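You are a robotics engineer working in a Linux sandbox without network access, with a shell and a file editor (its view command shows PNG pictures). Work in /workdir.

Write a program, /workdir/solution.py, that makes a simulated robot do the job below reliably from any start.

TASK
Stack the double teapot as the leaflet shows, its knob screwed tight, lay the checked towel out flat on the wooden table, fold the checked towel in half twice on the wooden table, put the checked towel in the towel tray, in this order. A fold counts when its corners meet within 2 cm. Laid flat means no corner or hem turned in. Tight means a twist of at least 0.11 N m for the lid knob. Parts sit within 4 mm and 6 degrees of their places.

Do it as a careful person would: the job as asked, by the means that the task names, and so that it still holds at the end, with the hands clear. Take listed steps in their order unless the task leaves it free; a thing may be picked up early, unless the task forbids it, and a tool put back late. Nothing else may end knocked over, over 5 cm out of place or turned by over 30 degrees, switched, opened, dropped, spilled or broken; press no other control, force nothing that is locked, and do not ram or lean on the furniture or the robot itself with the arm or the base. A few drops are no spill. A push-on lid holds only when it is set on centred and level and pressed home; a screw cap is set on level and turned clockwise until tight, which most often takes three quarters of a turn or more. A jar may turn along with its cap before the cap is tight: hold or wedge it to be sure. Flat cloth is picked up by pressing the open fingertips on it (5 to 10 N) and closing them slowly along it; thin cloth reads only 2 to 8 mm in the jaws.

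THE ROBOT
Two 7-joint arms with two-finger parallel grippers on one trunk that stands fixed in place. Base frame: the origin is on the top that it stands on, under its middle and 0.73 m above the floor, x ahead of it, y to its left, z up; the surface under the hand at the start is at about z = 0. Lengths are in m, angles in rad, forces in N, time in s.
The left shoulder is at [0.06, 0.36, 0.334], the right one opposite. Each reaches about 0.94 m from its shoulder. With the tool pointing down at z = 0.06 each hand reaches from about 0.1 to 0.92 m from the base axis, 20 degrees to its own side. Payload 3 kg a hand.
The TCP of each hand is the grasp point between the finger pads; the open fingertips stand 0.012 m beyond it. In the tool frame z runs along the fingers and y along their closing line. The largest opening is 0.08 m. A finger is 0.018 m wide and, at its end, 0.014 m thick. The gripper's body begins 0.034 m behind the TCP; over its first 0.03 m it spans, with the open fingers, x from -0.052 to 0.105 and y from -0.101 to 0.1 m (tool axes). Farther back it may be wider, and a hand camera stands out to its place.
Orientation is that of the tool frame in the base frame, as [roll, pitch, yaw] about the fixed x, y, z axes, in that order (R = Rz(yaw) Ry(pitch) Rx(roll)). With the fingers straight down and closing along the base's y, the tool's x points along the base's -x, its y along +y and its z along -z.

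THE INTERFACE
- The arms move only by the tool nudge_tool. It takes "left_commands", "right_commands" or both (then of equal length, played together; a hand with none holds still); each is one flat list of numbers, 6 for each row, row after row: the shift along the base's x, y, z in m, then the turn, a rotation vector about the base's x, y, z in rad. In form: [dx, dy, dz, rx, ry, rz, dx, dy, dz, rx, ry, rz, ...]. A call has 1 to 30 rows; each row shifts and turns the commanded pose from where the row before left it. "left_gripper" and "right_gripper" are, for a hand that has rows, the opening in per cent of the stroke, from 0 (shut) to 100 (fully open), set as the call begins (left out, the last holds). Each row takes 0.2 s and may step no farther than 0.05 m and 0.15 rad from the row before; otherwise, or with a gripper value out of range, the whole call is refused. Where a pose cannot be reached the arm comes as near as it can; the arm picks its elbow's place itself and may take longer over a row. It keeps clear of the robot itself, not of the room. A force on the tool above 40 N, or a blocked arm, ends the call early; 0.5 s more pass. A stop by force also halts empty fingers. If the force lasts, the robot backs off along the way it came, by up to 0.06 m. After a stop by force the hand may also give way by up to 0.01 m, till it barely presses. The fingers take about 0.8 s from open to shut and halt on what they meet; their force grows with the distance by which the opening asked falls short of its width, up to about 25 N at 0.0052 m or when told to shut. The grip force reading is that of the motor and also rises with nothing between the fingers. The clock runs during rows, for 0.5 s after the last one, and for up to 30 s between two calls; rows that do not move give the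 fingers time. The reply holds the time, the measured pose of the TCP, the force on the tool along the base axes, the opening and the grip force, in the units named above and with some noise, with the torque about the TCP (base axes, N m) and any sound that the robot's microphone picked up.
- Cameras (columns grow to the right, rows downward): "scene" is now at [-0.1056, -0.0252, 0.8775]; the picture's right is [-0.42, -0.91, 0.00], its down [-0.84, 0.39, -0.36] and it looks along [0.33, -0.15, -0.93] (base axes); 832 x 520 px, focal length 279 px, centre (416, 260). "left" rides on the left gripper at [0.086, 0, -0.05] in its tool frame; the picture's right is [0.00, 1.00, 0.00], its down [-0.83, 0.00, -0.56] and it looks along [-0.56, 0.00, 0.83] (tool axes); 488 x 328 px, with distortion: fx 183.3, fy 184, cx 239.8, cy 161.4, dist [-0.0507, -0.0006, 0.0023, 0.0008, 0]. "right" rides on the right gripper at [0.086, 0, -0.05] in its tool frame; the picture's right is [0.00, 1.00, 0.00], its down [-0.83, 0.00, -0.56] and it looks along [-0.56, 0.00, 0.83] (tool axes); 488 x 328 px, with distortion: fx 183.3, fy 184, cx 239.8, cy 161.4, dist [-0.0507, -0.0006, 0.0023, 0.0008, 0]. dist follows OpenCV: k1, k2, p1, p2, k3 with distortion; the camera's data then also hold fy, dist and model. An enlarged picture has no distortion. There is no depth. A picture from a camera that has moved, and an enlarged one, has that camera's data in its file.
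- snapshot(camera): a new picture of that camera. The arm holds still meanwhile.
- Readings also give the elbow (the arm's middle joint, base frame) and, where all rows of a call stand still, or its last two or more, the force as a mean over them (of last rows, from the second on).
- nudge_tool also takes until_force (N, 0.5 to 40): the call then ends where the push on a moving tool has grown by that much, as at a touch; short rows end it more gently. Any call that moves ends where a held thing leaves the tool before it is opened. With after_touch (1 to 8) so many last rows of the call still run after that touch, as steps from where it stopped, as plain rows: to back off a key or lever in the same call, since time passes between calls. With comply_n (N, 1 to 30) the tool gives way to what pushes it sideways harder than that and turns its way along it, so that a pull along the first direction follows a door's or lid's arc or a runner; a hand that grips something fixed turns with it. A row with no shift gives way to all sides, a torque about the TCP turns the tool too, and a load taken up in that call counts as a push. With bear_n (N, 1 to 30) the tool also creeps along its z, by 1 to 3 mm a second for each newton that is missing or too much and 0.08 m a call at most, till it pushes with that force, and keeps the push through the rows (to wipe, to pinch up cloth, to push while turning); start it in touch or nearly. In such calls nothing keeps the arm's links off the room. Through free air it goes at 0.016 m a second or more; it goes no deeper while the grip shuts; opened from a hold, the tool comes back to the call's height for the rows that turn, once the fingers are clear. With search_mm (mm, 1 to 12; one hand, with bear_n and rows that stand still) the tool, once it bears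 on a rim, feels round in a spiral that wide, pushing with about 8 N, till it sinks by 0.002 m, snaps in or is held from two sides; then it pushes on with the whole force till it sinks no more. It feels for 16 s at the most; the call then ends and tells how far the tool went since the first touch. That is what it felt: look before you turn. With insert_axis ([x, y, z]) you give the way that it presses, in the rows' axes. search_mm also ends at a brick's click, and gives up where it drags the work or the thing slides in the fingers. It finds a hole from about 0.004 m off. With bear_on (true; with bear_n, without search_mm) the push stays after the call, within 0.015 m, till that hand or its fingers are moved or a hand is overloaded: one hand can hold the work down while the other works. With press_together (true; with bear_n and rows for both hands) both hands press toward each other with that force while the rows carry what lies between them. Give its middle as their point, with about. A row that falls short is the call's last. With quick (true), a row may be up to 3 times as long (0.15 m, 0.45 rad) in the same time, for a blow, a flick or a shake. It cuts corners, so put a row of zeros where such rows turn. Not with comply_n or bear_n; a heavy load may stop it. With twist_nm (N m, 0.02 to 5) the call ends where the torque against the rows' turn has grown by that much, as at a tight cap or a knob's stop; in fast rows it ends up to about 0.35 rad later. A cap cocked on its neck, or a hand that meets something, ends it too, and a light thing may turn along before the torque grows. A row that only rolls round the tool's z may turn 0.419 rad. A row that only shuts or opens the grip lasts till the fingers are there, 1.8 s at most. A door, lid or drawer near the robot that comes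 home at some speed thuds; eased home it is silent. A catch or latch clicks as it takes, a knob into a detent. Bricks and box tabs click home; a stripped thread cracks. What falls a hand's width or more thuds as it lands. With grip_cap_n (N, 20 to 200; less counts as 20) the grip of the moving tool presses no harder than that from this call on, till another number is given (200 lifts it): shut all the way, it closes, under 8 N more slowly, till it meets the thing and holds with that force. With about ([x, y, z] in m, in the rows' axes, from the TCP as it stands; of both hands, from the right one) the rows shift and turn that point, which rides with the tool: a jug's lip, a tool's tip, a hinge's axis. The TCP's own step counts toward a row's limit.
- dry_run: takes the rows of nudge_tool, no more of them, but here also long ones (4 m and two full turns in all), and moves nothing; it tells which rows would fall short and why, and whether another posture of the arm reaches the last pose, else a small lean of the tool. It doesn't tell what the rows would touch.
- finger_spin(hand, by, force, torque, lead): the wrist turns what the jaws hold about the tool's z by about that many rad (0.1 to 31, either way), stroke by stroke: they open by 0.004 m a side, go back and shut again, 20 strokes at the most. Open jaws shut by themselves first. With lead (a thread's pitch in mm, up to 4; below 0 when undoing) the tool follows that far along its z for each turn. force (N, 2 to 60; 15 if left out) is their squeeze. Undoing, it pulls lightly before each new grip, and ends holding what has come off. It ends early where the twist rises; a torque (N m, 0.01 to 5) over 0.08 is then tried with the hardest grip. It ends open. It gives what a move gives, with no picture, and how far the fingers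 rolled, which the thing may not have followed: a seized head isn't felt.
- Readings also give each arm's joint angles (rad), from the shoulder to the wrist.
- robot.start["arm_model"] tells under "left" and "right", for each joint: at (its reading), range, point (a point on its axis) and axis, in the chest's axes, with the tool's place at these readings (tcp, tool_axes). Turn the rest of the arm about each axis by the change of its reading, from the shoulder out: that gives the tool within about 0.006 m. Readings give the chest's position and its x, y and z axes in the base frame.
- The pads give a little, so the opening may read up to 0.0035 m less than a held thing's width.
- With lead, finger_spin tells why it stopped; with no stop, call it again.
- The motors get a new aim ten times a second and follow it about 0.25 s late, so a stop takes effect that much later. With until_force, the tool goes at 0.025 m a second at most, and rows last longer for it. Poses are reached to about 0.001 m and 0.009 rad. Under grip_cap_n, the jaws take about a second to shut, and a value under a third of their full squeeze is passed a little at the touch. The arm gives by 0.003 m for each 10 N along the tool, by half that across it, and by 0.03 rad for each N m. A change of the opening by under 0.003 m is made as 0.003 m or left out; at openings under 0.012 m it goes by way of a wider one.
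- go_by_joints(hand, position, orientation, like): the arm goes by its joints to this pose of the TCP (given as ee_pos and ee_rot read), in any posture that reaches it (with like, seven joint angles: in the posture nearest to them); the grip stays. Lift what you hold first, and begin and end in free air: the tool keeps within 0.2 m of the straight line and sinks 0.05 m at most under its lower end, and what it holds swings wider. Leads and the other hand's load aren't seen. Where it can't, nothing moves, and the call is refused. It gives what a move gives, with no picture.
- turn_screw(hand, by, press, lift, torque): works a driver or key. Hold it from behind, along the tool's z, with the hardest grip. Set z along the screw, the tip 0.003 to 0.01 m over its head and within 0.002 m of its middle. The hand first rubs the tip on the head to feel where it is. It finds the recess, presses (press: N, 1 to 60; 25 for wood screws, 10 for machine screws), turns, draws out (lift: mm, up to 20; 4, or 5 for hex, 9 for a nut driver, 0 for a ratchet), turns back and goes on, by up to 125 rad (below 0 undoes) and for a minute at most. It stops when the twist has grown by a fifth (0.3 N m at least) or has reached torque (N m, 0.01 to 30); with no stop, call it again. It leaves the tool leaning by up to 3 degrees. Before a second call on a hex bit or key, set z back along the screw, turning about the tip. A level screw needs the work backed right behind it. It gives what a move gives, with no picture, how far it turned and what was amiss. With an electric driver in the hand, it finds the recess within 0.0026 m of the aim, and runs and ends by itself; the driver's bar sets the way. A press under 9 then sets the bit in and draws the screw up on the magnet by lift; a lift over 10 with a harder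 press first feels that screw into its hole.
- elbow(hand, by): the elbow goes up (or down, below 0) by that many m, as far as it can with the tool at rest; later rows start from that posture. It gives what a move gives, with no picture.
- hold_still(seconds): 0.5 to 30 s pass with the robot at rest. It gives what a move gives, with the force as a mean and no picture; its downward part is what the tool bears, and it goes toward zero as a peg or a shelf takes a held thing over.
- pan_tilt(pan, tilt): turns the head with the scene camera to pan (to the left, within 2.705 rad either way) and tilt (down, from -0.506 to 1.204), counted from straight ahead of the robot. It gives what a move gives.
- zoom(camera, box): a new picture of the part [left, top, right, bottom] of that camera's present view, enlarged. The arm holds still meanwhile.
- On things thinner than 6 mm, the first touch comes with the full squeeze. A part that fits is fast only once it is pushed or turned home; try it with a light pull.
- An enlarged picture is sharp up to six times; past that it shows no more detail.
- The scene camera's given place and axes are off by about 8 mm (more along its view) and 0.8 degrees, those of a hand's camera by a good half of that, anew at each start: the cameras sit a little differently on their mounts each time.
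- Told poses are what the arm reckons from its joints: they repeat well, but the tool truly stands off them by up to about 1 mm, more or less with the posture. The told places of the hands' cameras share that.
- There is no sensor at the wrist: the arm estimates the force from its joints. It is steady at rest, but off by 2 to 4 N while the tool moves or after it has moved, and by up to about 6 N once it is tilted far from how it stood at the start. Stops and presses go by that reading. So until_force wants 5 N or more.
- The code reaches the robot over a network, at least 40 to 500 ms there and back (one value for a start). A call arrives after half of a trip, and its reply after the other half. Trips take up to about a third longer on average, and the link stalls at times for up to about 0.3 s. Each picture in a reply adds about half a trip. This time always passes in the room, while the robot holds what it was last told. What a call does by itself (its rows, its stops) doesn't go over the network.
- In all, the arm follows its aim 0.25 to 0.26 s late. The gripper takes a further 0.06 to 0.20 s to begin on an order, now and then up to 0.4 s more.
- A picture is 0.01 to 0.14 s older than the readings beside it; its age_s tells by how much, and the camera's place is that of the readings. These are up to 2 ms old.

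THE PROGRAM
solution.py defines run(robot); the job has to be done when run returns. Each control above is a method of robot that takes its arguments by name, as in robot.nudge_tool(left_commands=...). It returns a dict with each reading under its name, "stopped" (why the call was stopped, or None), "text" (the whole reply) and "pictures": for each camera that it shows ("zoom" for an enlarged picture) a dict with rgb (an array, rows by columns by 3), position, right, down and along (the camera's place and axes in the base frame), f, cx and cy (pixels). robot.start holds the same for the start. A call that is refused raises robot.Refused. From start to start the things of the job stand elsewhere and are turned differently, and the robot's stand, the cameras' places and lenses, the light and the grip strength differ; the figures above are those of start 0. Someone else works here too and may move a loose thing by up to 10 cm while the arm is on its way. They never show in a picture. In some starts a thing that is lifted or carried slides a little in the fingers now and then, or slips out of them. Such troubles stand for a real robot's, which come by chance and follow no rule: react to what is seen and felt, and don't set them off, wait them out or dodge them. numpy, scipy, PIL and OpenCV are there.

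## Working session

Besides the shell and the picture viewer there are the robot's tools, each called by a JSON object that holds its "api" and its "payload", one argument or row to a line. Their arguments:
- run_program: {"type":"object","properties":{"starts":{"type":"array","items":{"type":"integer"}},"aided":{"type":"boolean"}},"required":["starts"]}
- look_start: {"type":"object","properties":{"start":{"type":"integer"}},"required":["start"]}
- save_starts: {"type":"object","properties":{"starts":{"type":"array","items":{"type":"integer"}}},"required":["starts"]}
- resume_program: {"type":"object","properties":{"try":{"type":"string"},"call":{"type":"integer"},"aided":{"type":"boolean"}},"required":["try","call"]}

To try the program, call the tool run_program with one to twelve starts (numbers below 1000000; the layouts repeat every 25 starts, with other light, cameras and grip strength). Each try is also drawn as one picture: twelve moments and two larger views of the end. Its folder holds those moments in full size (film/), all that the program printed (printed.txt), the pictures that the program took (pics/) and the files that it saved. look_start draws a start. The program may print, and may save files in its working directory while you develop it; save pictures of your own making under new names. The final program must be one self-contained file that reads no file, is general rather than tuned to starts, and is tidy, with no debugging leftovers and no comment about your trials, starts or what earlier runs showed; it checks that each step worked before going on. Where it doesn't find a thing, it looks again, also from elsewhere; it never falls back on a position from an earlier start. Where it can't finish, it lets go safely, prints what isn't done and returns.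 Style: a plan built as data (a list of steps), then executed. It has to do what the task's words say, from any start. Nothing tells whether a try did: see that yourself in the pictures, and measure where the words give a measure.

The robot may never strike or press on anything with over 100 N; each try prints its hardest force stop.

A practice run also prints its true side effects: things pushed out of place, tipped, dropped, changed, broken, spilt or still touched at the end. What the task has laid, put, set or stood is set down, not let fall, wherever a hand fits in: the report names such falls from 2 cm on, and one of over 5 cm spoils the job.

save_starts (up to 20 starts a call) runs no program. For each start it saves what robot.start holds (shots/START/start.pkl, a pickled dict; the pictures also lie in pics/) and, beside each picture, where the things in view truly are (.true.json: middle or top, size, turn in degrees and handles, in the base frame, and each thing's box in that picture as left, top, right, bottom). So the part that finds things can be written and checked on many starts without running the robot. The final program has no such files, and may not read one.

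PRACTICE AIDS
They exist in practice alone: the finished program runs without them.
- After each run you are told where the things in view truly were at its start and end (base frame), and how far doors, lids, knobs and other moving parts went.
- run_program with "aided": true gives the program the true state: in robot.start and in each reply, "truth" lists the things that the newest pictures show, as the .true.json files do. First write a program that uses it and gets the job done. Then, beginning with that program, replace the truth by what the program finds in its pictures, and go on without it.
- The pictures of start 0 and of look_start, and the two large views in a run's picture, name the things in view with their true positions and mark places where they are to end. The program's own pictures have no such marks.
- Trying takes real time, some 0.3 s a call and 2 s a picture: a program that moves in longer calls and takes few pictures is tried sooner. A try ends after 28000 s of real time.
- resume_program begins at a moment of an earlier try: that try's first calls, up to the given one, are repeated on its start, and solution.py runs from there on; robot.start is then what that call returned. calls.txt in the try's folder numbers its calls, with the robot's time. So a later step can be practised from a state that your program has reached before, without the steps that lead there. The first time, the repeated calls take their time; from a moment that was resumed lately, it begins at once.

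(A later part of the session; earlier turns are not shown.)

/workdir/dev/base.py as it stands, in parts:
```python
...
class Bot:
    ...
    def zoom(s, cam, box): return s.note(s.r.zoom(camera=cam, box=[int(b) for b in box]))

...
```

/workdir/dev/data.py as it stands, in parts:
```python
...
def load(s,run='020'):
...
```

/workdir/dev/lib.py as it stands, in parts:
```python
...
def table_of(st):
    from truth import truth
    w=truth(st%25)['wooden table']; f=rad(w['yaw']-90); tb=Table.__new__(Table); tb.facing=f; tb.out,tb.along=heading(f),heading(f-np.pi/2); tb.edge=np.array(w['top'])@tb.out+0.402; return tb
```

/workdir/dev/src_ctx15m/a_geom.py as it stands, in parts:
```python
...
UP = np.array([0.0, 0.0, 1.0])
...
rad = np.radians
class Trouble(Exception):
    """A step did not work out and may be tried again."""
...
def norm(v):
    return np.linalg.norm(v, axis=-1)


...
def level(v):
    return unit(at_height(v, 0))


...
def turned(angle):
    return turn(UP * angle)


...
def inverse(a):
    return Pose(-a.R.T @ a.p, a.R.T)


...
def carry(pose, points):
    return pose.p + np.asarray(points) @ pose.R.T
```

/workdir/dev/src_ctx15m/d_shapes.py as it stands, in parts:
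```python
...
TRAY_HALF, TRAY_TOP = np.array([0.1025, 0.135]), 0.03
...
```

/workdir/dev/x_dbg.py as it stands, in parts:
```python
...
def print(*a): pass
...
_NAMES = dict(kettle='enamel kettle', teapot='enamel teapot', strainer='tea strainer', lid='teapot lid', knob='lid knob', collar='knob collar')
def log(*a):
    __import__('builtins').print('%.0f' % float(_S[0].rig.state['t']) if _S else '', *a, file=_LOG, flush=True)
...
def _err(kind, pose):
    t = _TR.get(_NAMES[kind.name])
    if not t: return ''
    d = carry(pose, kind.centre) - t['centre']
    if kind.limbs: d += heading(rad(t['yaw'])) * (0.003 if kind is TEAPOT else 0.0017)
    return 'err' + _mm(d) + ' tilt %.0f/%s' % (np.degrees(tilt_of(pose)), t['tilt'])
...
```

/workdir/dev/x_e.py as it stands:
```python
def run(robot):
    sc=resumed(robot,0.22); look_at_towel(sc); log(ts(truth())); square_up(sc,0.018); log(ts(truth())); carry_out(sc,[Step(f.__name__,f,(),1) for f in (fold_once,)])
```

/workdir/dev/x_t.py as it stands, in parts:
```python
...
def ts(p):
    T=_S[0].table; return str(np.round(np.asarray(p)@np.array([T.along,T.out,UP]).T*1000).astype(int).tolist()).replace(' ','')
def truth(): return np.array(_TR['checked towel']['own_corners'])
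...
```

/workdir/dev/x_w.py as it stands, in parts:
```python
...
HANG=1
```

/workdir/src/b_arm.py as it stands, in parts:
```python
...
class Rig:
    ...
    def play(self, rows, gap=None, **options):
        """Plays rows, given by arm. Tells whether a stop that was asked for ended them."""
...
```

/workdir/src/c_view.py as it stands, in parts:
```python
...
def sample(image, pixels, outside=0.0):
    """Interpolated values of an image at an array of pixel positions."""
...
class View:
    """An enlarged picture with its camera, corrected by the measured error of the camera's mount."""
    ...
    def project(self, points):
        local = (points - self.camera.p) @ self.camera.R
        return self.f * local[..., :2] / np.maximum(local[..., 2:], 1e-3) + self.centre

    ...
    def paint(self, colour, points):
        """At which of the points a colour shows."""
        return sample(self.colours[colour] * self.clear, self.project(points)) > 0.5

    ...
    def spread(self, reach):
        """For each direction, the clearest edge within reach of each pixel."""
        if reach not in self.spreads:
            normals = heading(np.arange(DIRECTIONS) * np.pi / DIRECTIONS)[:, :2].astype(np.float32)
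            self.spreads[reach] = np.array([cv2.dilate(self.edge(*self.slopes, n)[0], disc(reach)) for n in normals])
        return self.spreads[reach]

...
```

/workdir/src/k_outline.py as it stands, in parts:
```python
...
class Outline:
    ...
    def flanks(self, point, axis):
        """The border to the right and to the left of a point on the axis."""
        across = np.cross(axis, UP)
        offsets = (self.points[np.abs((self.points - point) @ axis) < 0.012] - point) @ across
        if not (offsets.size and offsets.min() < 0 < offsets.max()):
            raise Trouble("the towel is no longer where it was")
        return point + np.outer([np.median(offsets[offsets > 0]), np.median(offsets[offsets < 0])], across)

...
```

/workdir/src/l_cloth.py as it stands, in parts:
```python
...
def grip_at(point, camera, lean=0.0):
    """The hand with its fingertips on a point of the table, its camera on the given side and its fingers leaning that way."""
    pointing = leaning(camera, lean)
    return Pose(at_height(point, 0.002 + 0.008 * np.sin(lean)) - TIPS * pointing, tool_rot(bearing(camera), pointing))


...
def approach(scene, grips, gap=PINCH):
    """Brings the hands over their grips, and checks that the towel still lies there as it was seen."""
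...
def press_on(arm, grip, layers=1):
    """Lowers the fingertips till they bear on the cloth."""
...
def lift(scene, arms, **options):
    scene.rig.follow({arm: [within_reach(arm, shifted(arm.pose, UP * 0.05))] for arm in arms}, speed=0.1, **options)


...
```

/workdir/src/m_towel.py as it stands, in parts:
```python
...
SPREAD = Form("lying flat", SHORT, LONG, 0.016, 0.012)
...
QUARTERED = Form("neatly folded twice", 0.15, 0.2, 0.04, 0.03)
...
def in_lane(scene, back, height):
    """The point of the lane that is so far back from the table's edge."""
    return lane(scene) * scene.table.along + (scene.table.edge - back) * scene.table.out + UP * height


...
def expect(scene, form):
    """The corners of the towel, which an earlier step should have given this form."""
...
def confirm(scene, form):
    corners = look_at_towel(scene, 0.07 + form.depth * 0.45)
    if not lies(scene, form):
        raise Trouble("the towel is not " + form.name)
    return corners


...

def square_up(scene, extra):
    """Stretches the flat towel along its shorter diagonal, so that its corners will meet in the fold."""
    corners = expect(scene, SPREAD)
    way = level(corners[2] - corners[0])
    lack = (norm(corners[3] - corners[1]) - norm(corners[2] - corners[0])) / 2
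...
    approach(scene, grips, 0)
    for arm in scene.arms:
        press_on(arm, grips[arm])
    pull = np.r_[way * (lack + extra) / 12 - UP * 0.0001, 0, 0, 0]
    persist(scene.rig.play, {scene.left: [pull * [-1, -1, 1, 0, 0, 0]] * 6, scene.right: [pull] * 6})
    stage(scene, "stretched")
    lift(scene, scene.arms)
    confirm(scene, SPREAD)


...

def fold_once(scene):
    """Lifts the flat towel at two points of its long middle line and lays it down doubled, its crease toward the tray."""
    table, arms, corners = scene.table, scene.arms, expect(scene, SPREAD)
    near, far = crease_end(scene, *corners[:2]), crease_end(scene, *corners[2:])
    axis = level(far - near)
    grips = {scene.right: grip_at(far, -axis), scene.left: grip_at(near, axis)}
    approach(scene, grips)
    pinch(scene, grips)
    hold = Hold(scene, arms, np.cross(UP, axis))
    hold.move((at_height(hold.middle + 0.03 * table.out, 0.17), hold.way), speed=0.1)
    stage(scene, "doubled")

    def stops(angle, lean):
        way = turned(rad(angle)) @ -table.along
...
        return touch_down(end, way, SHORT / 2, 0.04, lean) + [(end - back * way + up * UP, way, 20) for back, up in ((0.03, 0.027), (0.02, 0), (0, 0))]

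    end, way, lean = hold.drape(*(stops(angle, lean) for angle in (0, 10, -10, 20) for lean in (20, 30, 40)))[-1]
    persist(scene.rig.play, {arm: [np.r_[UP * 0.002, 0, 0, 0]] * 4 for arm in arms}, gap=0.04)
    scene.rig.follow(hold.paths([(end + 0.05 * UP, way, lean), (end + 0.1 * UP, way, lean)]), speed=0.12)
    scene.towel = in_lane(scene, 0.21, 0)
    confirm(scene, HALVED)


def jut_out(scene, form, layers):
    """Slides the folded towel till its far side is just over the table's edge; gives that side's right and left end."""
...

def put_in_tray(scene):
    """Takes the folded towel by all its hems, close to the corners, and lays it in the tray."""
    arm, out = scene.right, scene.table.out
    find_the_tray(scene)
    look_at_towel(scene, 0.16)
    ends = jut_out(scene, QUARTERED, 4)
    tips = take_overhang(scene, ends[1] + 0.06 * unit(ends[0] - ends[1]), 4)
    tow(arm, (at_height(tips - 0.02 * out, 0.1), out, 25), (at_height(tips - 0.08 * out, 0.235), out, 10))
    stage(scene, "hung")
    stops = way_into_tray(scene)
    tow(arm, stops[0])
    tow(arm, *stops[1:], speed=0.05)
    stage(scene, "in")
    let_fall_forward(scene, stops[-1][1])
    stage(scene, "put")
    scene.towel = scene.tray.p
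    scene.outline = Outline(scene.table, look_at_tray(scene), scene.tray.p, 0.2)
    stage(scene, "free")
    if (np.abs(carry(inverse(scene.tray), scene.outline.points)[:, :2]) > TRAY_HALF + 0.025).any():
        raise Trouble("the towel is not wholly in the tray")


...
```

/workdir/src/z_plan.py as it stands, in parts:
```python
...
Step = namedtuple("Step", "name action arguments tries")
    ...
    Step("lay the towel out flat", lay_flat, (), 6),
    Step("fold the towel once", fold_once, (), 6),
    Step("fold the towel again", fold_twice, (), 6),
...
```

{"api": "resume_program", "payload": {
  "try": "152_start6",
  "call": 26,
  "aided": true
}}

```text
start 6: the program ran to its end; ended at 182 s after 47 calls; force stops 0; side effects: none; picture: runs/169_start6/film.png
truly, at the start (base frame, m): enamel kettle middle [0.559, -0.315, 0.06], turned 45.0 degrees; enamel teapot middle [0.746, -0.462, 0.045], turned 141.0 degrees; tea strainer middle [0.779, -0.324, 0.038], turned -160.0 degrees; teapot lid middle [0.716, -0.271, 0.03], turned 135.0 degrees; knob collar middle [0.638, -0.092, 0.004], turned 46.0 degrees; lid knob middle [0.743, -0.208, 0.01], turned -8.0 degrees; checked towel middle [0.325, -0.135, 0.01], its own corners [[0.512, -0.127, 0.001], [0.317, 0.065, 0.001], [0.323, -0.143, 0.013], [0.317, -0.34, 0.002]], 60% lying open; wooden table top [0.265, -0.251, 0.0], turned 135.0 degrees; towel tray top [0.171, 0.154, 0.004], turned 120.0 degrees; teapot leaflet middle [0.456, -0.608, 0.133], turned 137.0 degrees; drying board middle [0.622, -0.339, 0.005], turned 135.0 degrees
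truly, at the end (base frame, m): enamel kettle middle [0.559, -0.315, 0.06], turned 45.0 degrees; enamel teapot middle [0.746, -0.462, 0.045], turned 141.0 degrees; tea strainer middle [0.779, -0.324, 0.038], turned -160.0 degrees; teapot lid middle [0.716, -0.271, 0.03], turned 135.0 degrees; knob collar middle [0.638, -0.092, 0.004], turned 46.0 degrees; lid knob middle [0.743, -0.208, 0.01], turned -8.0 degrees; checked towel middle [0.39, -0.106, 0.002], its own corners [[0.581, -0.003, 0.001], [0.301, -0.288, 0.001], [0.294, -0.293, 0.001], [0.574, -0.015, 0.002]], 53% lying open; wooden table top [0.265, -0.251, 0.0], turned 135.0 degrees; towel tray top [0.171, 0.154, 0.004], turned 120.0 degrees
```

{"api": "resume_program", "payload": {
  "try": "152_start2",
  "call": 46,
  "aided": true
}}

```text
start 2: the program ran to its end; ended at 225 s after 50 calls; force stops 0; side effects: none; picture: runs/170_start2/film.png
truly, at the start (base frame, m): enamel kettle middle [0.396, -0.524, 0.06], turned 0.0 degrees; enamel teapot middle [0.364, -0.676, 0.05], turned 0.0 degrees; tea strainer middle [0.519, -0.755, 0.032], turned 6.0 degrees; teapot lid middle [0.598, -0.668, 0.026], turned 81.0 degrees; knob collar middle [0.569, -0.51, 0.014], turned -161.0 degrees; lid knob middle [0.58, -0.424, 0.01], turned 43.0 degrees; checked towel middle [0.437, -0.214, 0.01], its own corners [[0.56, -0.356, 0.001], [0.588, -0.083, 0.001], [0.429, -0.217, 0.013], [0.272, -0.336, 0.002]], 59% lying open; wooden table top [0.21, -0.265, 0.0], turned 90.0 degrees; towel tray top [0.352, 0.113, 0.004], turned 65.0 degrees; teapot leaflet middle [0.09, -0.705, 0.133], turned 93.0 degrees; towel tray middle [0.352, 0.113, 0.015], turned 65.0 degrees
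truly, at the end (base frame, m): enamel kettle middle [0.396, -0.524, 0.06], turned 0.0 degrees; enamel teapot middle [0.364, -0.676, 0.05], turned 0.0 degrees; tea strainer middle [0.519, -0.755, 0.032], turned 6.0 degrees; teapot lid middle [0.598, -0.668, 0.026], turned 81.0 degrees; knob collar middle [0.569, -0.51, 0.014], turned -161.0 degrees; lid knob middle [0.58, -0.424, 0.01], turned 43.0 degrees; checked towel middle [0.399, -0.255, 0.002], its own corners [[0.6, -0.322, 0.002], [0.201, -0.304, 0.001], [0.204, -0.336, 0.001], [0.598, -0.32, 0.005]], 55% lying open; wooden table top [0.21, -0.265, 0.0], turned 90.0 degrees; towel tray top [0.352, 0.113, 0.004], turned 65.0 degrees; jar of coconut middle [0.495, 0.65, 0.033], turned 84.0 degrees; box of cocoa middle [0.38, 0.645, 0.031], turned 84.0 degrees; jar of pudding mix middle [0.515, 0.75, 0.033], turned 88.0 degrees; box of vanilla sugar middle [0.405, 0.75, 0.018], turned 88.0 degrees; box of chocolate drops middle [0.31, 0.74, 0.019], turned 88.0 degrees
```

```bash
cd /workdir; cat runs/169_*/log.txt runs/170_*/log.txt
```

```text
71 from 152:6:26
80   see 0.1142 [289 387 291 404] mis 14 c5 open 1.0 top 0.007 z [1 1]
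80 [[187,410,1],[189,15,1],[477,3,1],[476,395,1]]
104   stretched [[187,405,1],[190,8,1],[480,9,1],[481,404,1]] [ 3.  -0.9  0.4] [-1.9  0.5  2.6]
120   see 0.1142 [290 388 299 392] mis 14 c22 open 1.0 top 0.008 z [1 1]
120 [[187,405,1],[191,11,1],[480,9,1],[480,404,1]]
120   e+0.4
120   e-1.0
152   pinch r 3.0 (F1 z0.9) l 3.0 (F2 z0.7)
155   hang [-16,14,0] [-15,9,-4]
181   see 0.0602 [145 416 137 396] mis 24 c47 F1 [-4,13,-1] [1,8,0] e413
114 from 152:2:46
122   see 0.1142 [292 392 294 397] mis 12 c5 open 0.99 top 0.007 z [1 1]
122 [[89,589,1],[102,191,1],[392,194,1],[376,587,1]]
147   stretched [[89,588,1],[105,190,1],[396,203,1],[382,597,1]] [ 0.3 -1.2  2.6] [-1.8  1.2  2.6]
163   see 0.1137 [293 391 297 398] mis 15 c24 open 1.0 top 0.007 z [1 1]
163 [[89,587,1],[104,190,1],[396,202,1],[379,592,1]]
163   e-1.4
163   e+1.9
195   pinch r 2.7 (F2 z0.2) l 2.7 (F4 z0.6)
198   hang [-6,3,-4] [-16,-3,26]
225   see 0.0625 [162 395 148 402] mis 15 c50 F1 [2,2,-3] [-32,-3,0] e613
```

```bash
cd /workdir; cat > /tmp/a.py <<'E'
import sys; sys.path.insert(0,'/workdir/dev')
from t_corner import *
M={int(f.split('start')[1].split('/')[0]):json.load(open(f)) for f in sorted(glob.glob('/workdir/runs/*/mount.json'))}
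f=sorted(glob.glob('/workdir/runs/166_start6/pics/*zoom.png'))[-1]
P=json.load(open(f[:-3]+'json')); P['rgb']=cv2.imread(f)[...,::-1].copy(); v=View(P,np.array(M[6][0]),np.array(M[6][1])); T=table_of(6)
print(np.median(v.rgb.mean(2)[v.colours['wood']>0]))
for t in (0.36,):
  for s in np.arange(0.400,0.420,0.002):
    p=(t*T.along+s*T.out+UP*.003)[None]; px=v.project(p); print(t,round(s,3),sample(v.rgb,px)[0].round(),[k for k in ('cloth','lit','pale','check') if v.paint(k,p)[0]],sample(v.colours['whiteness'],px))
E
python /tmp/a.py; grep -n "lit" src/c_view.py src/k_outline.py | cut -c1-200
```

```text
97.79843
0.36 0.4 [157. 124. 107.] ['cloth', 'lit', 'pale'] [0.909]
0.36 0.402 [158. 127. 102.] ['cloth', 'lit', 'pale'] [0.7634]
0.36 0.404 [159. 129.  99.] ['cloth', 'lit', 'pale'] [0.6399]
0.36 0.406 [156. 128.  96.] [] [0.5793]
0.36 0.408 [145. 120.  91.] [] [0.6031]
0.36 0.41 [120. 100.  79.] ['cloth', 'lit', 'pale'] [0.7108]
0.36 0.412 [91. 77. 66.] ['cloth', 'lit', 'pale'] [0.9175]
0.36 0.414 [73. 65. 61.] ['cloth', 'pale'] [1.1656]
0.36 0.416 [66. 61. 62.] ['pale'] [1.3509]
0.36 0.418 [63. 60. 62.] ['pale'] [1.4343]
src/c_view.py:56:    classes["lit"] = cloth & ((level > 0.75) | (red > 0.2))
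src/k_outline.py:18:        mask = near & (view.paint("lit", points) | (view.paint("cloth", points) | view.paint("pale", points)) & on_table) & (2 * whiteness > 1 + glare / (weight + 1e-4))
src/k_outline.py:37:        legs = [np.array_split(self.points[(index + side * np.arange(near, far)) % len(self.points)], 2) for side in (1, -1)]
```

```bash
cd /workdir; cat > /tmp/e.py <<'E'
import sys; sys.path.insert(0,'/workdir/dev'); from sub import sub
sub('c_view','''    classes["lit"] = cloth & ((level > 0.75) | (red > 0.2))
''','''    classes["lit"] = classes["check"] | cloth & ((level > 0.95) & (blue > 0.8 * white) | (red > 0.2))
''')
s=open('/workdir/src/m_towel.py').read(); a=s.index('def square_up'); b=s.index('def fold_once')
s=s[:a]+'''def square_up(scene):
    """Stretches the flat towel along the diagonal that hanging shortens, so that its corners will meet in the fold."""
    corners = expect(scene, SPREAD)
    way = level(corners[2] - corners[0])
    stretch = np.clip(0.02 + (norm(corners[3] - corners[1]) - norm(corners[2] - corners[0])) / 2, 0, 0.03)
    grips = {scene.left: grip_at(corners[0] + 0.075 * way, way), scene.right: grip_at(corners[2] - 0.075 * way, -way)}
    approach(scene, grips, 0)
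    for arm, grip in grips.items():
        press_on(arm, grip)
    with contextlib.suppress(Trouble):
        scene.rig.play({arm: [np.r_[side * way * stretch / 12 - UP * 0.0001, 0, 0, 0]] * 6 for arm, side in zip(scene.arms, (-1, 1))})
    lift(scene, scene.arms)
    confirm(scene, SPREAD)


def crease_end(scene, first, second):
    """Where to pinch the towel's long middle line, just inside the hem that runs anticlockwise between two corners."""
    across = level(second - first)
    inward = np.cross(UP, across)
    middle = (first + second) / 2 + 0.0025 * across - 0.001 * scene.table.along
    return scene.outline.flanks(middle + 0.05 * inward, across)[0] + 0.017 * inward


'''+s[b:]
open('/workdir/src/m_towel.py','w').write(s)
sub('m_towel','''    def stops(angle, lean):
        way = turned(rad(angle)) @ -table.along
        end = in_lane(scene, 0.036 + (far - hold.middle) @ axis, 0.018) + (0.05 + 0.001 * abs(angle)) * way''','''    def stops(angle, back, lean):
        way = turned(rad(angle)) @ -table.along
        end = in_lane(scene, back + norm(far - near) / 2, 0.018) + (0.05 + 0.001 * abs(angle)) * way''')
sub('m_towel','''stops(angle, lean) for angle in (0, 10, -10, 20) for lean in (20, 30, 40))''','''stops(*choice) for choice in itertools.product((0, 10, -10, 20), (0.04, 0.015), (20, 30, 40)))''')
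sub('z_plan','''    Step("fold the towel once"''','''    Step("pull the towel square", square_up, (), 3),
    Step("fold the towel once"''')
sub('m_towel','''    ends = jut_out(scene, QUARTERED, 4)
''','''    if beyond_tray(scene, scene.outline.middle) < 0.02:
        return check_in_tray(scene)
    ends = jut_out(scene, QUARTERED, 4)
''')
sub('m_towel','''    stage(scene, "free")
    if (np.abs(carry(inverse(scene.tray), scene.outline.points)[:, :2]) > TRAY_HALF + 0.025).any():
        raise Trouble("the towel is not wholly in the tray")
''','''    stage(scene, "free")
    check_in_tray(scene)
''')
sub('m_towel','''def put_in_tray(scene):''','''def beyond_tray(scene, points):
    """How far the farthest of the points is outside the tray's rim."""
    return (np.abs(carry(inverse(scene.tray), points)[..., :2]) - TRAY_HALF).max()


def check_in_tray(scene):
    if beyond_tray(scene, scene.outline.points) > 0.025:
        raise Trouble("the towel is not wholly in the tray")


def put_in_tray(scene):''')
E
python /tmp/e.py; cat > dev/x_whole.py <<'E'
LOOSE=False; HANG=0
_stage1=stage
def stage(sc,label):
    if label not in ('end','free'): return
    _stage1(sc,label)
    if label=='free' and 'checked towel' in _TR: C=truth(); log('  TRAY',spread(C),ts(C-C[2]*[1,1,0]),_TR['checked towel']['top_z'],'c%d'%_N[0])
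def _surveyed(r,sc):
    json.dump([sc.right.mount.tolist(),sc.right.wood.tolist()],open('mount.json','w'))
    bad=[k.name+_err(k,p) for k,p in sc.things.items() if _NAMES[k.name] in _TR and norm(carry(p,k.centre)-_TR[_NAMES[k.name]]['centre'])>0.012]
    if bad: log('  survey',*bad)
_trouble_with2=trouble_with; _T=[0]
class Stop(Exception): pass
def trouble_with(scene,name,action,*a):
    t=_trouble_with2(scene,name,action,*a)
    if t is None and name=='find the things': _surveyed(None,scene)
    if t is not None and ('towel' in name):
        _T[0]+=1
        if _T[0]>5: raise Stop
    return t
_run=run
def run(robot):
    try: _run(robot)
    except Stop: pass
E
: > dev/x_e.py; ./mx dev/x_w.py dev/x_whole.py; python -c "import solution"; P=$(ls runs/166_start6/pics | grep png | tail -1 | cut -c1-3); dev/rq 0.8 160,510,-30,450 166:6:38,$P 168:6:99 153:2:94
```

```text
6 38 [[190, 13], [479, 1], [478, 389], [184, 414]]
6 079 [[272, -1], [417, -3], [408, 414], [272, 397]]
6 99 [[272, 1], [418, 0], [423, 396], [273, 398]]
2 94 [[177, 192], [323, 191], [334, 508], [184, 508]]
```

{"api": "run_program", "payload": {
  "starts": [106,107,108,111,113,114,115,117,120,121,122,124],
  "aided": true
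}}

```text
start 106: the program ran to its end; ended at 541 s after 315 calls; force stops 1, the hardest at 40 N; side effects: none; picture: runs/171_start106/film.png
truly, at the start (base frame, m): enamel kettle middle [0.559, -0.315, 0.06], turned 45.0 degrees; enamel teapot middle [0.746, -0.462, 0.045], turned 141.0 degrees; tea strainer middle [0.779, -0.324, 0.038], turned -160.0 degrees; teapot lid middle [0.716, -0.271, 0.03], turned 135.0 degrees; knob collar middle [0.638, -0.092, 0.004], turned 46.0 degrees; lid knob middle [0.743, -0.208, 0.01], turned -8.0 degrees; checked towel middle [0.325, -0.135, 0.01], its own corners [[0.512, -0.127, 0.001], [0.317, 0.065, 0.001], [0.323, -0.143, 0.013], [0.317, -0.34, 0.002]], 60% lying open; wooden table top [0.265, -0.251, 0.0], turned 135.0 degrees; towel tray top [0.171, 0.154, 0.004], turned 120.0 degrees; teapot leaflet middle [0.456, -0.608, 0.133], turned 137.0 degrees; drying board middle [0.622, -0.339, 0.005], turned 135.0 degrees
truly, at the end (base frame, m): enamel kettle middle [0.559, -0.315, 0.06], turned 45.0 degrees; enamel teapot middle [0.56, -0.314, 0.142], turned 43.0 degrees; tea strainer middle [0.558, -0.315, 0.167], turned 176.0 degrees; teapot lid middle [0.558, -0.315, 0.207], turned 11.0 degrees; knob collar middle [0.558, -0.316, 0.213], turned -97.0 degrees; lid knob middle [0.558, -0.315, 0.227], turned -147.0 degrees; checked towel middle [0.196, 0.155, 0.009], its own corners [[0.271, 0.247, 0.009], [0.233, 0.258, 0.005], [0.253, 0.264, 0.005], [0.237, 0.262, 0.02]], 29% lying open; wooden table top [0.265, -0.251, 0.0], turned 135.0 degrees; towel tray top [0.19, 0.165, 0.004], turned 120.0 degrees; towel tray middle [0.19, 0.165, 0.015], turned 120.0 degrees

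start 107: the program ran to its end; ended at 456 s after 263 calls; force stops 0; side effects: none; picture: runs/171_start107/film.png
truly, at the start (base frame, m): enamel kettle middle [0.559, -0.315, 0.06], turned 45.0 degrees; enamel teapot middle [0.687, -0.496, 0.048], turned -45.0 degrees; tea strainer middle [0.789, -0.452, 0.028], turned -60.0 degrees; teapot lid middle [0.733, -0.237, 0.03], turned 41.0 degrees; knob collar middle [0.534, -0.108, 0.004], turned -45.0 degrees; lid knob middle [0.559, -0.172, 0.01], turned 62.0 degrees; checked towel middle [0.38, -0.057, 0.01], its own corners [[0.567, -0.04, 0.001], [0.365, 0.138, 0.014], [0.378, -0.066, 0.013], [0.383, -0.262, 0.002]], 60% lying open; wooden table top [0.265, -0.251, 0.0], turned 135.0 degrees; towel tray top [0.191, 0.112, 0.004], turned 135.0 degrees; teapot leaflet middle [0.475, -0.657, 0.133], turned 127.0 degrees; drying board middle [0.622, -0.339, 0.005], turned 135.0 degrees
truly, at the end (base frame, m): enamel kettle middle [0.559, -0.315, 0.06], turned 45.0 degrees; enamel teapot middle [0.562, -0.312, 0.142], turned 44.0 degrees; tea strainer middle [0.558, -0.316, 0.167], turned 48.0 degrees; teapot lid middle [0.558, -0.317, 0.207], turned -63.0 degrees; knob collar middle [0.558, -0.317, 0.213], turned -170.0 degrees; lid knob middle [0.558, -0.317, 0.227], turned -64.0 degrees; checked towel middle [0.386, -0.111, 0.002], its own corners [[0.578, -0.013, 0.001], [0.295, -0.292, 0.001], [0.287, -0.297, 0.001], [0.571, -0.022, 0.002]], 54% lying open; wooden table top [0.265, -0.251, 0.0], turned 135.0 degrees; towel tray top [0.191, 0.112, 0.004], turned 135.0 degrees

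start 108: the program ran to its end; ended at 643 s after 374 calls; force stops 0; side effects: none; picture: runs/171_start108/film.png
truly, at the start (base frame, m): enamel kettle middle [0.559, -0.315, 0.06], turned 45.0 degrees; enamel teapot middle [0.643, -0.446, 0.05], turned 45.0 degrees; tea strainer middle [0.796, -0.44, 0.028], turned -114.0 degrees; teapot lid middle [0.777, -0.231, 0.021], turned -125.0 degrees; knob collar middle [0.536, -0.085, 0.005], turned 112.0 degrees; checked towel middle [0.393, -0.059, 0.01], its own corners [[0.577, -0.021, 0.001], [0.353, 0.137, 0.001], [0.391, -0.066, 0.012], [0.418, -0.262, 0.002]], 59% lying open; wooden table top [0.265, -0.251, 0.0], turned 135.0 degrees; towel tray top [0.192, 0.142, 0.004], turned 139.0 degrees; teapot leaflet middle [0.46, -0.613, 0.133], turned 139.0 degrees; drying board middle [0.622, -0.339, 0.005], turned 135.0 degrees
truly, at the end (base frame, m): enamel kettle middle [0.559, -0.315, 0.06], turned 45.0 degrees; enamel teapot middle [0.559, -0.314, 0.142], turned 44.0 degrees; tea strainer middle [0.555, -0.317, 0.167], turned -76.0 degrees; teapot lid middle [0.554, -0.317, 0.207], turned 94.0 degrees; knob collar middle [0.554, -0.317, 0.213], turned -23.0 degrees; lid knob middle [0.554, -0.317, 0.227], turned 31.0 degrees; checked towel middle [0.396, -0.113, 0.001], its own corners [[0.406, 0.142, 0.001], [0.159, -0.169, 0.001], [0.384, -0.357, 0.001], [0.611, -0.045, 0.001]], 100% lying open; wooden table top [0.265, -0.251, 0.0], turned 135.0 degrees; towel tray top [0.192, 0.142, 0.004], turned 139.0 degrees

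start 111: the program ran to its end; ended at 507 s after 270 calls; force stops 0; side effects: none; picture: runs/171_start111/film.png
truly, at the start (base frame, m): enamel kettle middle [0.559, -0.315, 0.06], turned 45.0 degrees; enamel teapot middle [0.717, -0.501, 0.045], turned 59.0 degrees; tea strainer middle [0.799, -0.324, 0.038], turned -46.0 degrees; teapot lid middle [0.716, -0.271, 0.03], turned 135.0 degrees; knob collar middle [0.582, -0.104, 0.004], turned -157.0 degrees; lid knob middle [0.644, -0.086, 0.01], turned -67.0 degrees; checked towel middle [0.327, -0.099, 0.01], its own corners [[0.514, -0.084, 0.001], [0.316, 0.094, 0.016], [0.325, -0.108, 0.012], [0.328, -0.304, 0.002]], 60% lying open; wooden table top [0.265, -0.251, 0.0], turned 135.0 degrees; towel tray top [0.195, 0.131, 0.004], turned 128.0 degrees; teapot leaflet middle [0.407, -0.591, 0.133], turned 136.0 degrees; drying board middle [0.622, -0.339, 0.005], turned 135.0 degrees
truly, at the end (base frame, m): enamel kettle middle [0.559, -0.315, 0.06], turned 45.0 degrees; enamel teapot middle [0.561, -0.312, 0.142], turned 45.0 degrees; tea strainer middle [0.559, -0.316, 0.167], turned 129.0 degrees; teapot lid middle [0.558, -0.315, 0.207], turned 34.0 degrees; knob collar middle [0.559, -0.315, 0.213], turned 77.0 degrees; lid knob middle [0.558, -0.315, 0.227], turned 148.0 degrees; checked towel middle [0.387, -0.109, 0.002], its own corners [[0.578, -0.008, 0.001], [0.298, -0.291, 0.001], [0.29, -0.296, 0.001], [0.571, -0.018, 0.002]], 54% lying open; wooden table top [0.265, -0.251, 0.0], turned 135.0 degrees; towel tray top [0.195, 0.131, 0.004], turned 128.0 degrees

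start 113: the program ran to its end; ended at 96 s after 50 calls; force stops 0; side effects: none; picture: runs/171_start113/film.png
truly, at the start (base frame, m): enamel kettle middle [0.523, -0.28, 0.06], turned 45.0 degrees; enamel teapot middle [0.641, -0.428, 0.05], turned 97.0 degrees; tea strainer middle [0.803, -0.372, 0.028], turned -105.0 degrees; teapot lid middle [0.724, -0.264, 0.03], turned -63.0 degrees; knob collar middle [0.405, -0.215, 0.004], turned -166.0 degrees; lid knob middle [0.58, -0.052, 0.01], turned 168.0 degrees; checked towel middle [0.299, -0.07, 0.01], its own corners [[0.485, -0.042, 0.001], [0.267, 0.128, 0.001], [0.297, -0.078, 0.013], [0.314, -0.275, 0.002]], 59% lying open; wooden table top [0.23, -0.216, 0.0], turned 135.0 degrees; towel tray top [0.152, 0.16, 0.004], turned 137.0 degrees; drying board middle [0.587, -0.304, 0.005], turned 135.0 degrees; teapot leaflet middle [0.468, -0.605, 0.133], turned 139.0 degrees
truly, at the end (base frame, m): enamel kettle middle [0.523, -0.28, 0.06], turned 45.0 degrees; enamel teapot middle [0.641, -0.428, 0.05], turned 97.0 degrees; tea strainer middle [0.803, -0.372, 0.028], turned -105.0 degrees; teapot lid middle [0.724, -0.264, 0.03], turned -63.0 degrees; knob collar middle [0.405, -0.215, 0.004], turned -166.0 degrees; lid knob middle [0.58, -0.052, 0.01], turned 168.0 degrees; checked towel middle [0.299, -0.07, 0.01], its own corners [[0.485, -0.042, 0.001], [0.267, 0.128, 0.001], [0.297, -0.078, 0.013], [0.314, -0.275, 0.002]], 59% lying open; wooden table top [0.23, -0.216, 0.0], turned 135.0 degrees; towel tray top [0.152, 0.16, 0.004], turned 137.0 degrees; drying board middle [0.587, -0.304, 0.005], turned 135.0 degrees; teapot leaflet middle [0.468, -0.605,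 0.133], turned 139.0 degrees

start 114: the program ran to its end; ended at 461 s after 272 calls; force stops 0; side effects: none; picture: runs/171_start114/film.png
truly, at the start (base frame, m): enamel kettle middle [0.596, -0.341, 0.06], turned 50.0 degrees; enamel teapot middle [0.781, -0.502, 0.041], turned 127.0 degrees; tea strainer middle [0.851, -0.335, 0.038], turned -118.0 degrees; teapot lid middle [0.763, -0.209, 0.025], turned 142.0 degrees; knob collar middle [0.487, -0.212, 0.004], turned -83.0 degrees; lid knob middle [0.595, -0.074, 0.01], turned 151.0 degrees; checked towel middle [0.343, -0.101, 0.01], its own corners [[0.531, -0.101, 0.001], [0.344, 0.099, 0.001], [0.341, -0.109, 0.013], [0.328, -0.306, 0.002]], 60% lying open; wooden table top [0.265, -0.251, 0.0], turned 135.0 degrees; towel tray top [0.18, 0.158, 0.004], turned 138.0 degrees; teapot leaflet middle [0.494, -0.611, 0.133], turned 134.0 degrees
truly, at the end (base frame, m): enamel kettle middle [0.596, -0.341, 0.06], turned 50.0 degrees; enamel teapot middle [0.599, -0.34, 0.142], turned 49.0 degrees; tea strainer middle [0.596, -0.342, 0.167], turned -130.0 degrees; teapot lid middle [0.595, -0.341, 0.207], turned 2.0 degrees; knob collar middle [0.595, -0.342, 0.213], turned 137.0 degrees; lid knob middle [0.595, -0.341, 0.227], turned -9.0 degrees; checked towel middle [0.403, -0.125, 0.004], its own corners [[0.54, 0.026, 0.001], [0.322, -0.302, 0.001], [0.302, -0.314, 0.001], [0.593, -0.047, 0.001]], 54% lying open; wooden table top [0.265, -0.251, 0.0], turned 135.0 degrees; towel tray top [0.18, 0.158, 0.004], turned 138.0 degrees

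start 115: the program ran to its end; ended at 595 s after 362 calls; force stops 3, the hardest at 40 N; side effects: none; picture: runs/171_start115/film.png
truly, at the start (base frame, m): enamel kettle middle [0.558, -0.316, 0.06], turned 45.0 degrees; enamel teapot middle [0.643, -0.446, 0.05], turned 45.0 degrees; tea strainer middle [0.787, -0.465, 0.028], turned 79.0 degrees; teapot lid middle [0.863, -0.323, 0.021], turned -40.0 degrees; knob collar middle [0.723, -0.301, 0.014], turned -117.0 degrees; lid knob middle [0.848, -0.405, 0.01], turned 138.0 degrees; checked towel middle [0.343, -0.125, 0.01], its own corners [[0.531, -0.137, 0.001], [0.357, 0.075, 0.001], [0.34, -0.132, 0.013], [0.314, -0.327, 0.002]], 60% lying open; wooden table top [0.265, -0.251, 0.0], turned 135.0 degrees; towel tray top [0.172, 0.162, 0.004], turned 152.0 degrees; drying board middle [0.622, -0.339, 0.005], turned 135.0 degrees; teapot leaflet middle [0.463, -0.623, 0.133], turned 127.0 degrees
truly, at the end (base frame, m): enamel kettle middle [0.559, -0.315, 0.06], turned 45.0 degrees; enamel teapot middle [0.561, -0.314, 0.142], turned 45.0 degrees; tea strainer middle [0.559, -0.316, 0.167], turned 23.0 degrees; teapot lid middle [0.558, -0.316, 0.207], turned -178.0 degrees; knob collar middle [0.558, -0.317, 0.213], turned 122.0 degrees; lid knob middle [0.558, -0.316, 0.227], turned 16.0 degrees; checked towel middle [0.485, 0.028, 0.009], its own corners [[0.397, 0.033, 0.026], [0.459, 0.097, 0.022], [0.463, 0.1, 0.023], [0.405, 0.045, 0.024]], 17% lying open; wooden table top [0.265, -0.251, 0.0], turned 135.0 degrees; towel tray top [0.172, 0.162, 0.004], turned 152.0 degrees

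start 117: the program ran to its end; ended at 503 s after 297 calls; force stops 2, the hardest at 40 N; side effects: none; picture: runs/171_start117/film.png
truly, at the start (base frame, m): enamel kettle middle [0.559, -0.315, 0.06], turned 45.0 degrees; enamel teapot middle [0.643, -0.446, 0.05], turned 45.0 degrees; tea strainer middle [0.81, -0.436, 0.028], turned 46.0 degrees; teapot lid middle [0.711, -0.206, 0.03], turned -113.0 degrees; knob collar middle [0.843, -0.371, 0.004], turned -67.0 degrees; lid knob middle [0.615, -0.077, 0.01], turned 43.0 degrees; checked towel middle [0.365, -0.117, 0.01], its own corners [[0.553, -0.107, 0.001], [0.354, 0.083, 0.001], [0.363, -0.124, 0.013], [0.361, -0.322, 0.002]], 59% lying open; wooden table top [0.265, -0.251, 0.0], turned 135.0 degrees; towel tray top [0.168, 0.143, 0.004], turned 126.0 degrees; teapot leaflet middle [0.456, -0.652, 0.133], turned 125.0 degrees; drying board middle [0.622, -0.339, 0.005], turned 135.0 degrees
truly, at the end (base frame, m): enamel kettle middle [0.559, -0.315, 0.06], turned 45.0 degrees; enamel teapot middle [0.559, -0.313, 0.142], turned 44.0 degrees; tea strainer middle [0.557, -0.316, 0.167], turned -179.0 degrees; teapot lid middle [0.557, -0.316, 0.207], turned 171.0 degrees; knob collar middle [0.557, -0.315, 0.213], turned -123.0 degrees; lid knob middle [0.557, -0.316, 0.227], turned -51.0 degrees; checked towel middle [0.387, -0.109, 0.002], its own corners [[0.579, -0.007, 0.002], [0.299, -0.292, 0.001], [0.29, -0.296, 0.001], [0.571, -0.018, 0.003]], 54% lying open; wooden table top [0.265, -0.251, 0.0], turned 135.0 degrees; towel tray top [0.168, 0.143, 0.004], turned 126.0 degrees

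start 120: the program ran to its end; ended at 537 s after 312 calls; force stops 2, the hardest at 40 N; side effects: none; picture: runs/171_start120/film.png
truly, at the start (base frame, m): enamel kettle middle [0.558, -0.316, 0.06], turned 45.0 degrees; enamel teapot middle [0.643, -0.446, 0.05], turned 45.0 degrees; tea strainer middle [0.657, -0.111, 0.032], turned -81.0 degrees; teapot lid middle [0.716, -0.271, 0.03], turned 135.0 degrees; knob collar middle [0.87, -0.397, 0.004], turned -78.0 degrees; lid knob middle [0.828, -0.282, 0.01], turned -8.0 degrees; checked towel middle [0.353, -0.118, 0.01], its own corners [[0.54, -0.094, 0.001], [0.33, 0.08, 0.001], [0.351, -0.127, 0.013], [0.363, -0.323, 0.002]], 60% lying open; wooden table top [0.265, -0.251, 0.0], turned 135.0 degrees; towel tray top [0.134, 0.15, 0.004], turned 136.0 degrees; drying board middle [0.622, -0.339, 0.005], turned 135.0 degrees; teapot leaflet middle [0.472, -0.639, 0.133], turned 145.0 degrees
truly, at the end (base frame, m): enamel kettle middle [0.559, -0.315, 0.06], turned 45.0 degrees; enamel teapot middle [0.561, -0.315, 0.142], turned 42.0 degrees; tea strainer middle [0.558, -0.32, 0.167], turned 166.0 degrees; teapot lid middle [0.557, -0.32, 0.207], turned 31.0 degrees; knob collar middle [0.556, -0.32, 0.213], turned 118.0 degrees; lid knob middle [0.557, -0.32, 0.227], turned -96.0 degrees; checked towel middle [0.376, -0.098, 0.002], its own corners [[0.569, 0.003, 0.001], [0.288, -0.281, 0.001], [0.28, -0.285, 0.001], [0.564, -0.006, 0.002]], 53% lying open; wooden table top [0.265, -0.251, 0.0], turned 135.0 degrees; towel tray top [0.134, 0.15, 0.004], turned 136.0 degrees

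start 121: the program ran to its end; ended at 434 s after 263 calls; force stops 0; side effects: none; picture: runs/171_start121/film.png
truly, at the start (base frame, m): enamel kettle middle [0.558, -0.316, 0.06], turned 45.0 degrees; enamel teapot middle [0.764, -0.47, 0.04], turned 134.0 degrees; tea strainer middle [0.76, -0.289, 0.038], turned -24.0 degrees; teapot lid middle [0.846, -0.388, 0.02], turned 162.0 degrees; knob collar middle [0.508, -0.179, 0.004], turned 68.0 degrees; lid knob middle [0.67, -0.122, 0.01], turned -30.0 degrees; checked towel middle [0.385, -0.05, 0.01], its own corners [[0.572, -0.041, 0.001], [0.375, 0.15, 0.001], [0.383, -0.058, 0.013], [0.38, -0.255, 0.002]], 59% lying open; wooden table top [0.265, -0.251, 0.0], turned 135.0 degrees; towel tray top [0.165, 0.153, 0.004], turned 145.0 degrees; drying board middle [0.622, -0.339, 0.005], turned 135.0 degrees; teapot leaflet middle [0.444, -0.641, 0.133], turned 148.0 degrees
truly, at the end (base frame, m): enamel kettle middle [0.559, -0.315, 0.06], turned 45.0 degrees; enamel teapot middle [0.562, -0.313, 0.142], turned 44.0 degrees; tea strainer middle [0.56, -0.315, 0.167], turned -31.0 degrees; teapot lid middle [0.559, -0.315, 0.207], turned 50.0 degrees; knob collar middle [0.559, -0.315, 0.213], turned -64.0 degrees; lid knob middle [0.559, -0.315, 0.227], turned -166.0 degrees; checked towel middle [0.386, -0.11, 0.002], its own corners [[0.578, -0.006, 0.003], [0.299, -0.293, 0.001], [0.292, -0.3, 0.001], [0.57, -0.018, 0.002]], 54% lying open; wooden table top [0.265, -0.251, 0.0], turned 135.0 degrees; towel tray top [0.165, 0.153, 0.004], turned 145.0 degrees

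start 122: the program ran to its end; ended at 642 s after 361 calls; force stops 2, the hardest at 40 N; side effects: none; picture: runs/171_start122/film.png
truly, at the start (base frame, m): enamel kettle middle [0.57, -0.386, 0.06], turned 46.0 degrees; enamel teapot middle [0.658, -0.515, 0.05], turned 46.0 degrees; tea strainer middle [0.864, -0.374, 0.028], turned 30.0 degrees; teapot lid middle [0.727, -0.338, 0.03], turned 136.0 degrees; knob collar middle [0.816, -0.602, 0.004], turned 1.0 degrees; lid knob middle [0.605, -0.183, 0.01], turned 104.0 degrees; checked towel middle [0.352, -0.211, 0.01], its own corners [[0.537, -0.18, 0.001], [0.318, -0.013, 0.001], [0.351, -0.219, 0.013], [0.37, -0.415, 0.002]], 60% lying open; wooden table top [0.265, -0.322, 0.0], turned 135.0 degrees; towel tray top [0.175, 0.12, 0.004], turned 137.0 degrees; teapot leaflet middle [0.481, -0.71, 0.133], turned 143.0 degrees; drying board middle [0.635, -0.409, 0.005], turned 136.0 degrees
truly, at the end (base frame, m): enamel kettle middle [0.573, -0.385, 0.06], turned 44.0 degrees; enamel teapot middle [0.575, -0.385, 0.142], turned 42.0 degrees; tea strainer middle [0.572, -0.387, 0.167], turned 177.0 degrees; teapot lid middle [0.571, -0.387, 0.207], turned 5.0 degrees; knob collar middle [0.571, -0.386, 0.213], turned -123.0 degrees; lid knob middle [0.571, -0.387, 0.227], turned -32.0 degrees; checked towel middle [0.379, -0.172, 0.002], its own corners [[0.571, -0.071, 0.002], [0.29, -0.355, 0.001], [0.282, -0.36, 0.001], [0.565, -0.081, 0.004]], 54% lying open; wooden table top [0.265, -0.322, 0.0], turned 135.0 degrees; towel tray top [0.175, 0.12, 0.004], turned 137.0 degrees; towel tray middle [0.175, 0.12, 0.015], turned 137.0 degrees

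start 124: the program ran to its end; ended at 552 s after 297 calls; force stops 0; side effects: none; picture: runs/171_start124/film.png
truly, at the start (base frame, m): enamel kettle middle [0.372, -0.518, 0.06], turned 0.0 degrees; enamel teapot middle [0.339, -0.67, 0.05], turned 0.0 degrees; tea strainer middle [0.354, -0.771, 0.028], turned 4.0 degrees; teapot lid middle [0.553, -0.766, 0.02], turned -89.0 degrees; knob collar middle [0.473, -0.384, 0.004], turned -20.0 degrees; lid knob middle [0.588, -0.655, 0.01], turned 145.0 degrees; checked towel middle [0.376, -0.235, 0.01], its own corners [[0.526, -0.348, 0.001], [0.495, -0.074, 0.001], [0.37, -0.24, 0.013], [0.24, -0.388, 0.002]], 60% lying open; wooden table top [0.21, -0.265, 0.0], turned 90.0 degrees; towel tray top [0.37, 0.083, 0.004], turned 96.0 degrees; teapot leaflet middle [0.112, -0.716, 0.133], turned 91.0 degrees; towel tray middle [0.37, 0.083, 0.015], turned 96.0 degrees
truly, at the end (base frame, m): enamel kettle middle [0.372, -0.518, 0.06], turned 0.0 degrees; enamel teapot middle [0.375, -0.519, 0.142], turned 1.0 degrees; tea strainer middle [0.305, -0.83, 0.028], turned 173.0 degrees; teapot lid middle [0.553, -0.766, 0.02], turned -89.0 degrees; knob collar middle [0.473, -0.384, 0.004], turned -20.0 degrees; lid knob middle [0.588, -0.655, 0.01], turned 145.0 degrees; checked towel middle [0.376, -0.235, 0.01], its own corners [[0.526, -0.348, 0.001], [0.495, -0.074, 0.001], [0.37, -0.24, 0.013], [0.24, -0.388, 0.002]], 60% lying open; towel tray top [0.37, 0.083, 0.004], turned 96.0 degrees; jar of coconut middle [0.495, 0.65, 0.033], turned 84.0 degrees; towel tray middle [0.37, 0.083, 0.015], turned 96.0 degrees; box of cocoa middle [0.38, 0.645, 0.031], turned 84.0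 degrees; jar of pudding mix middle [0.515, 0.75, 0.033], turned 88.0 degrees; box of vanilla sugar middle [0.405, 0.75, 0.018], turned 88.0 degrees; box of chocolate drops middle [0.31, 0.74, 0.019], turned 88.0 degrees
```

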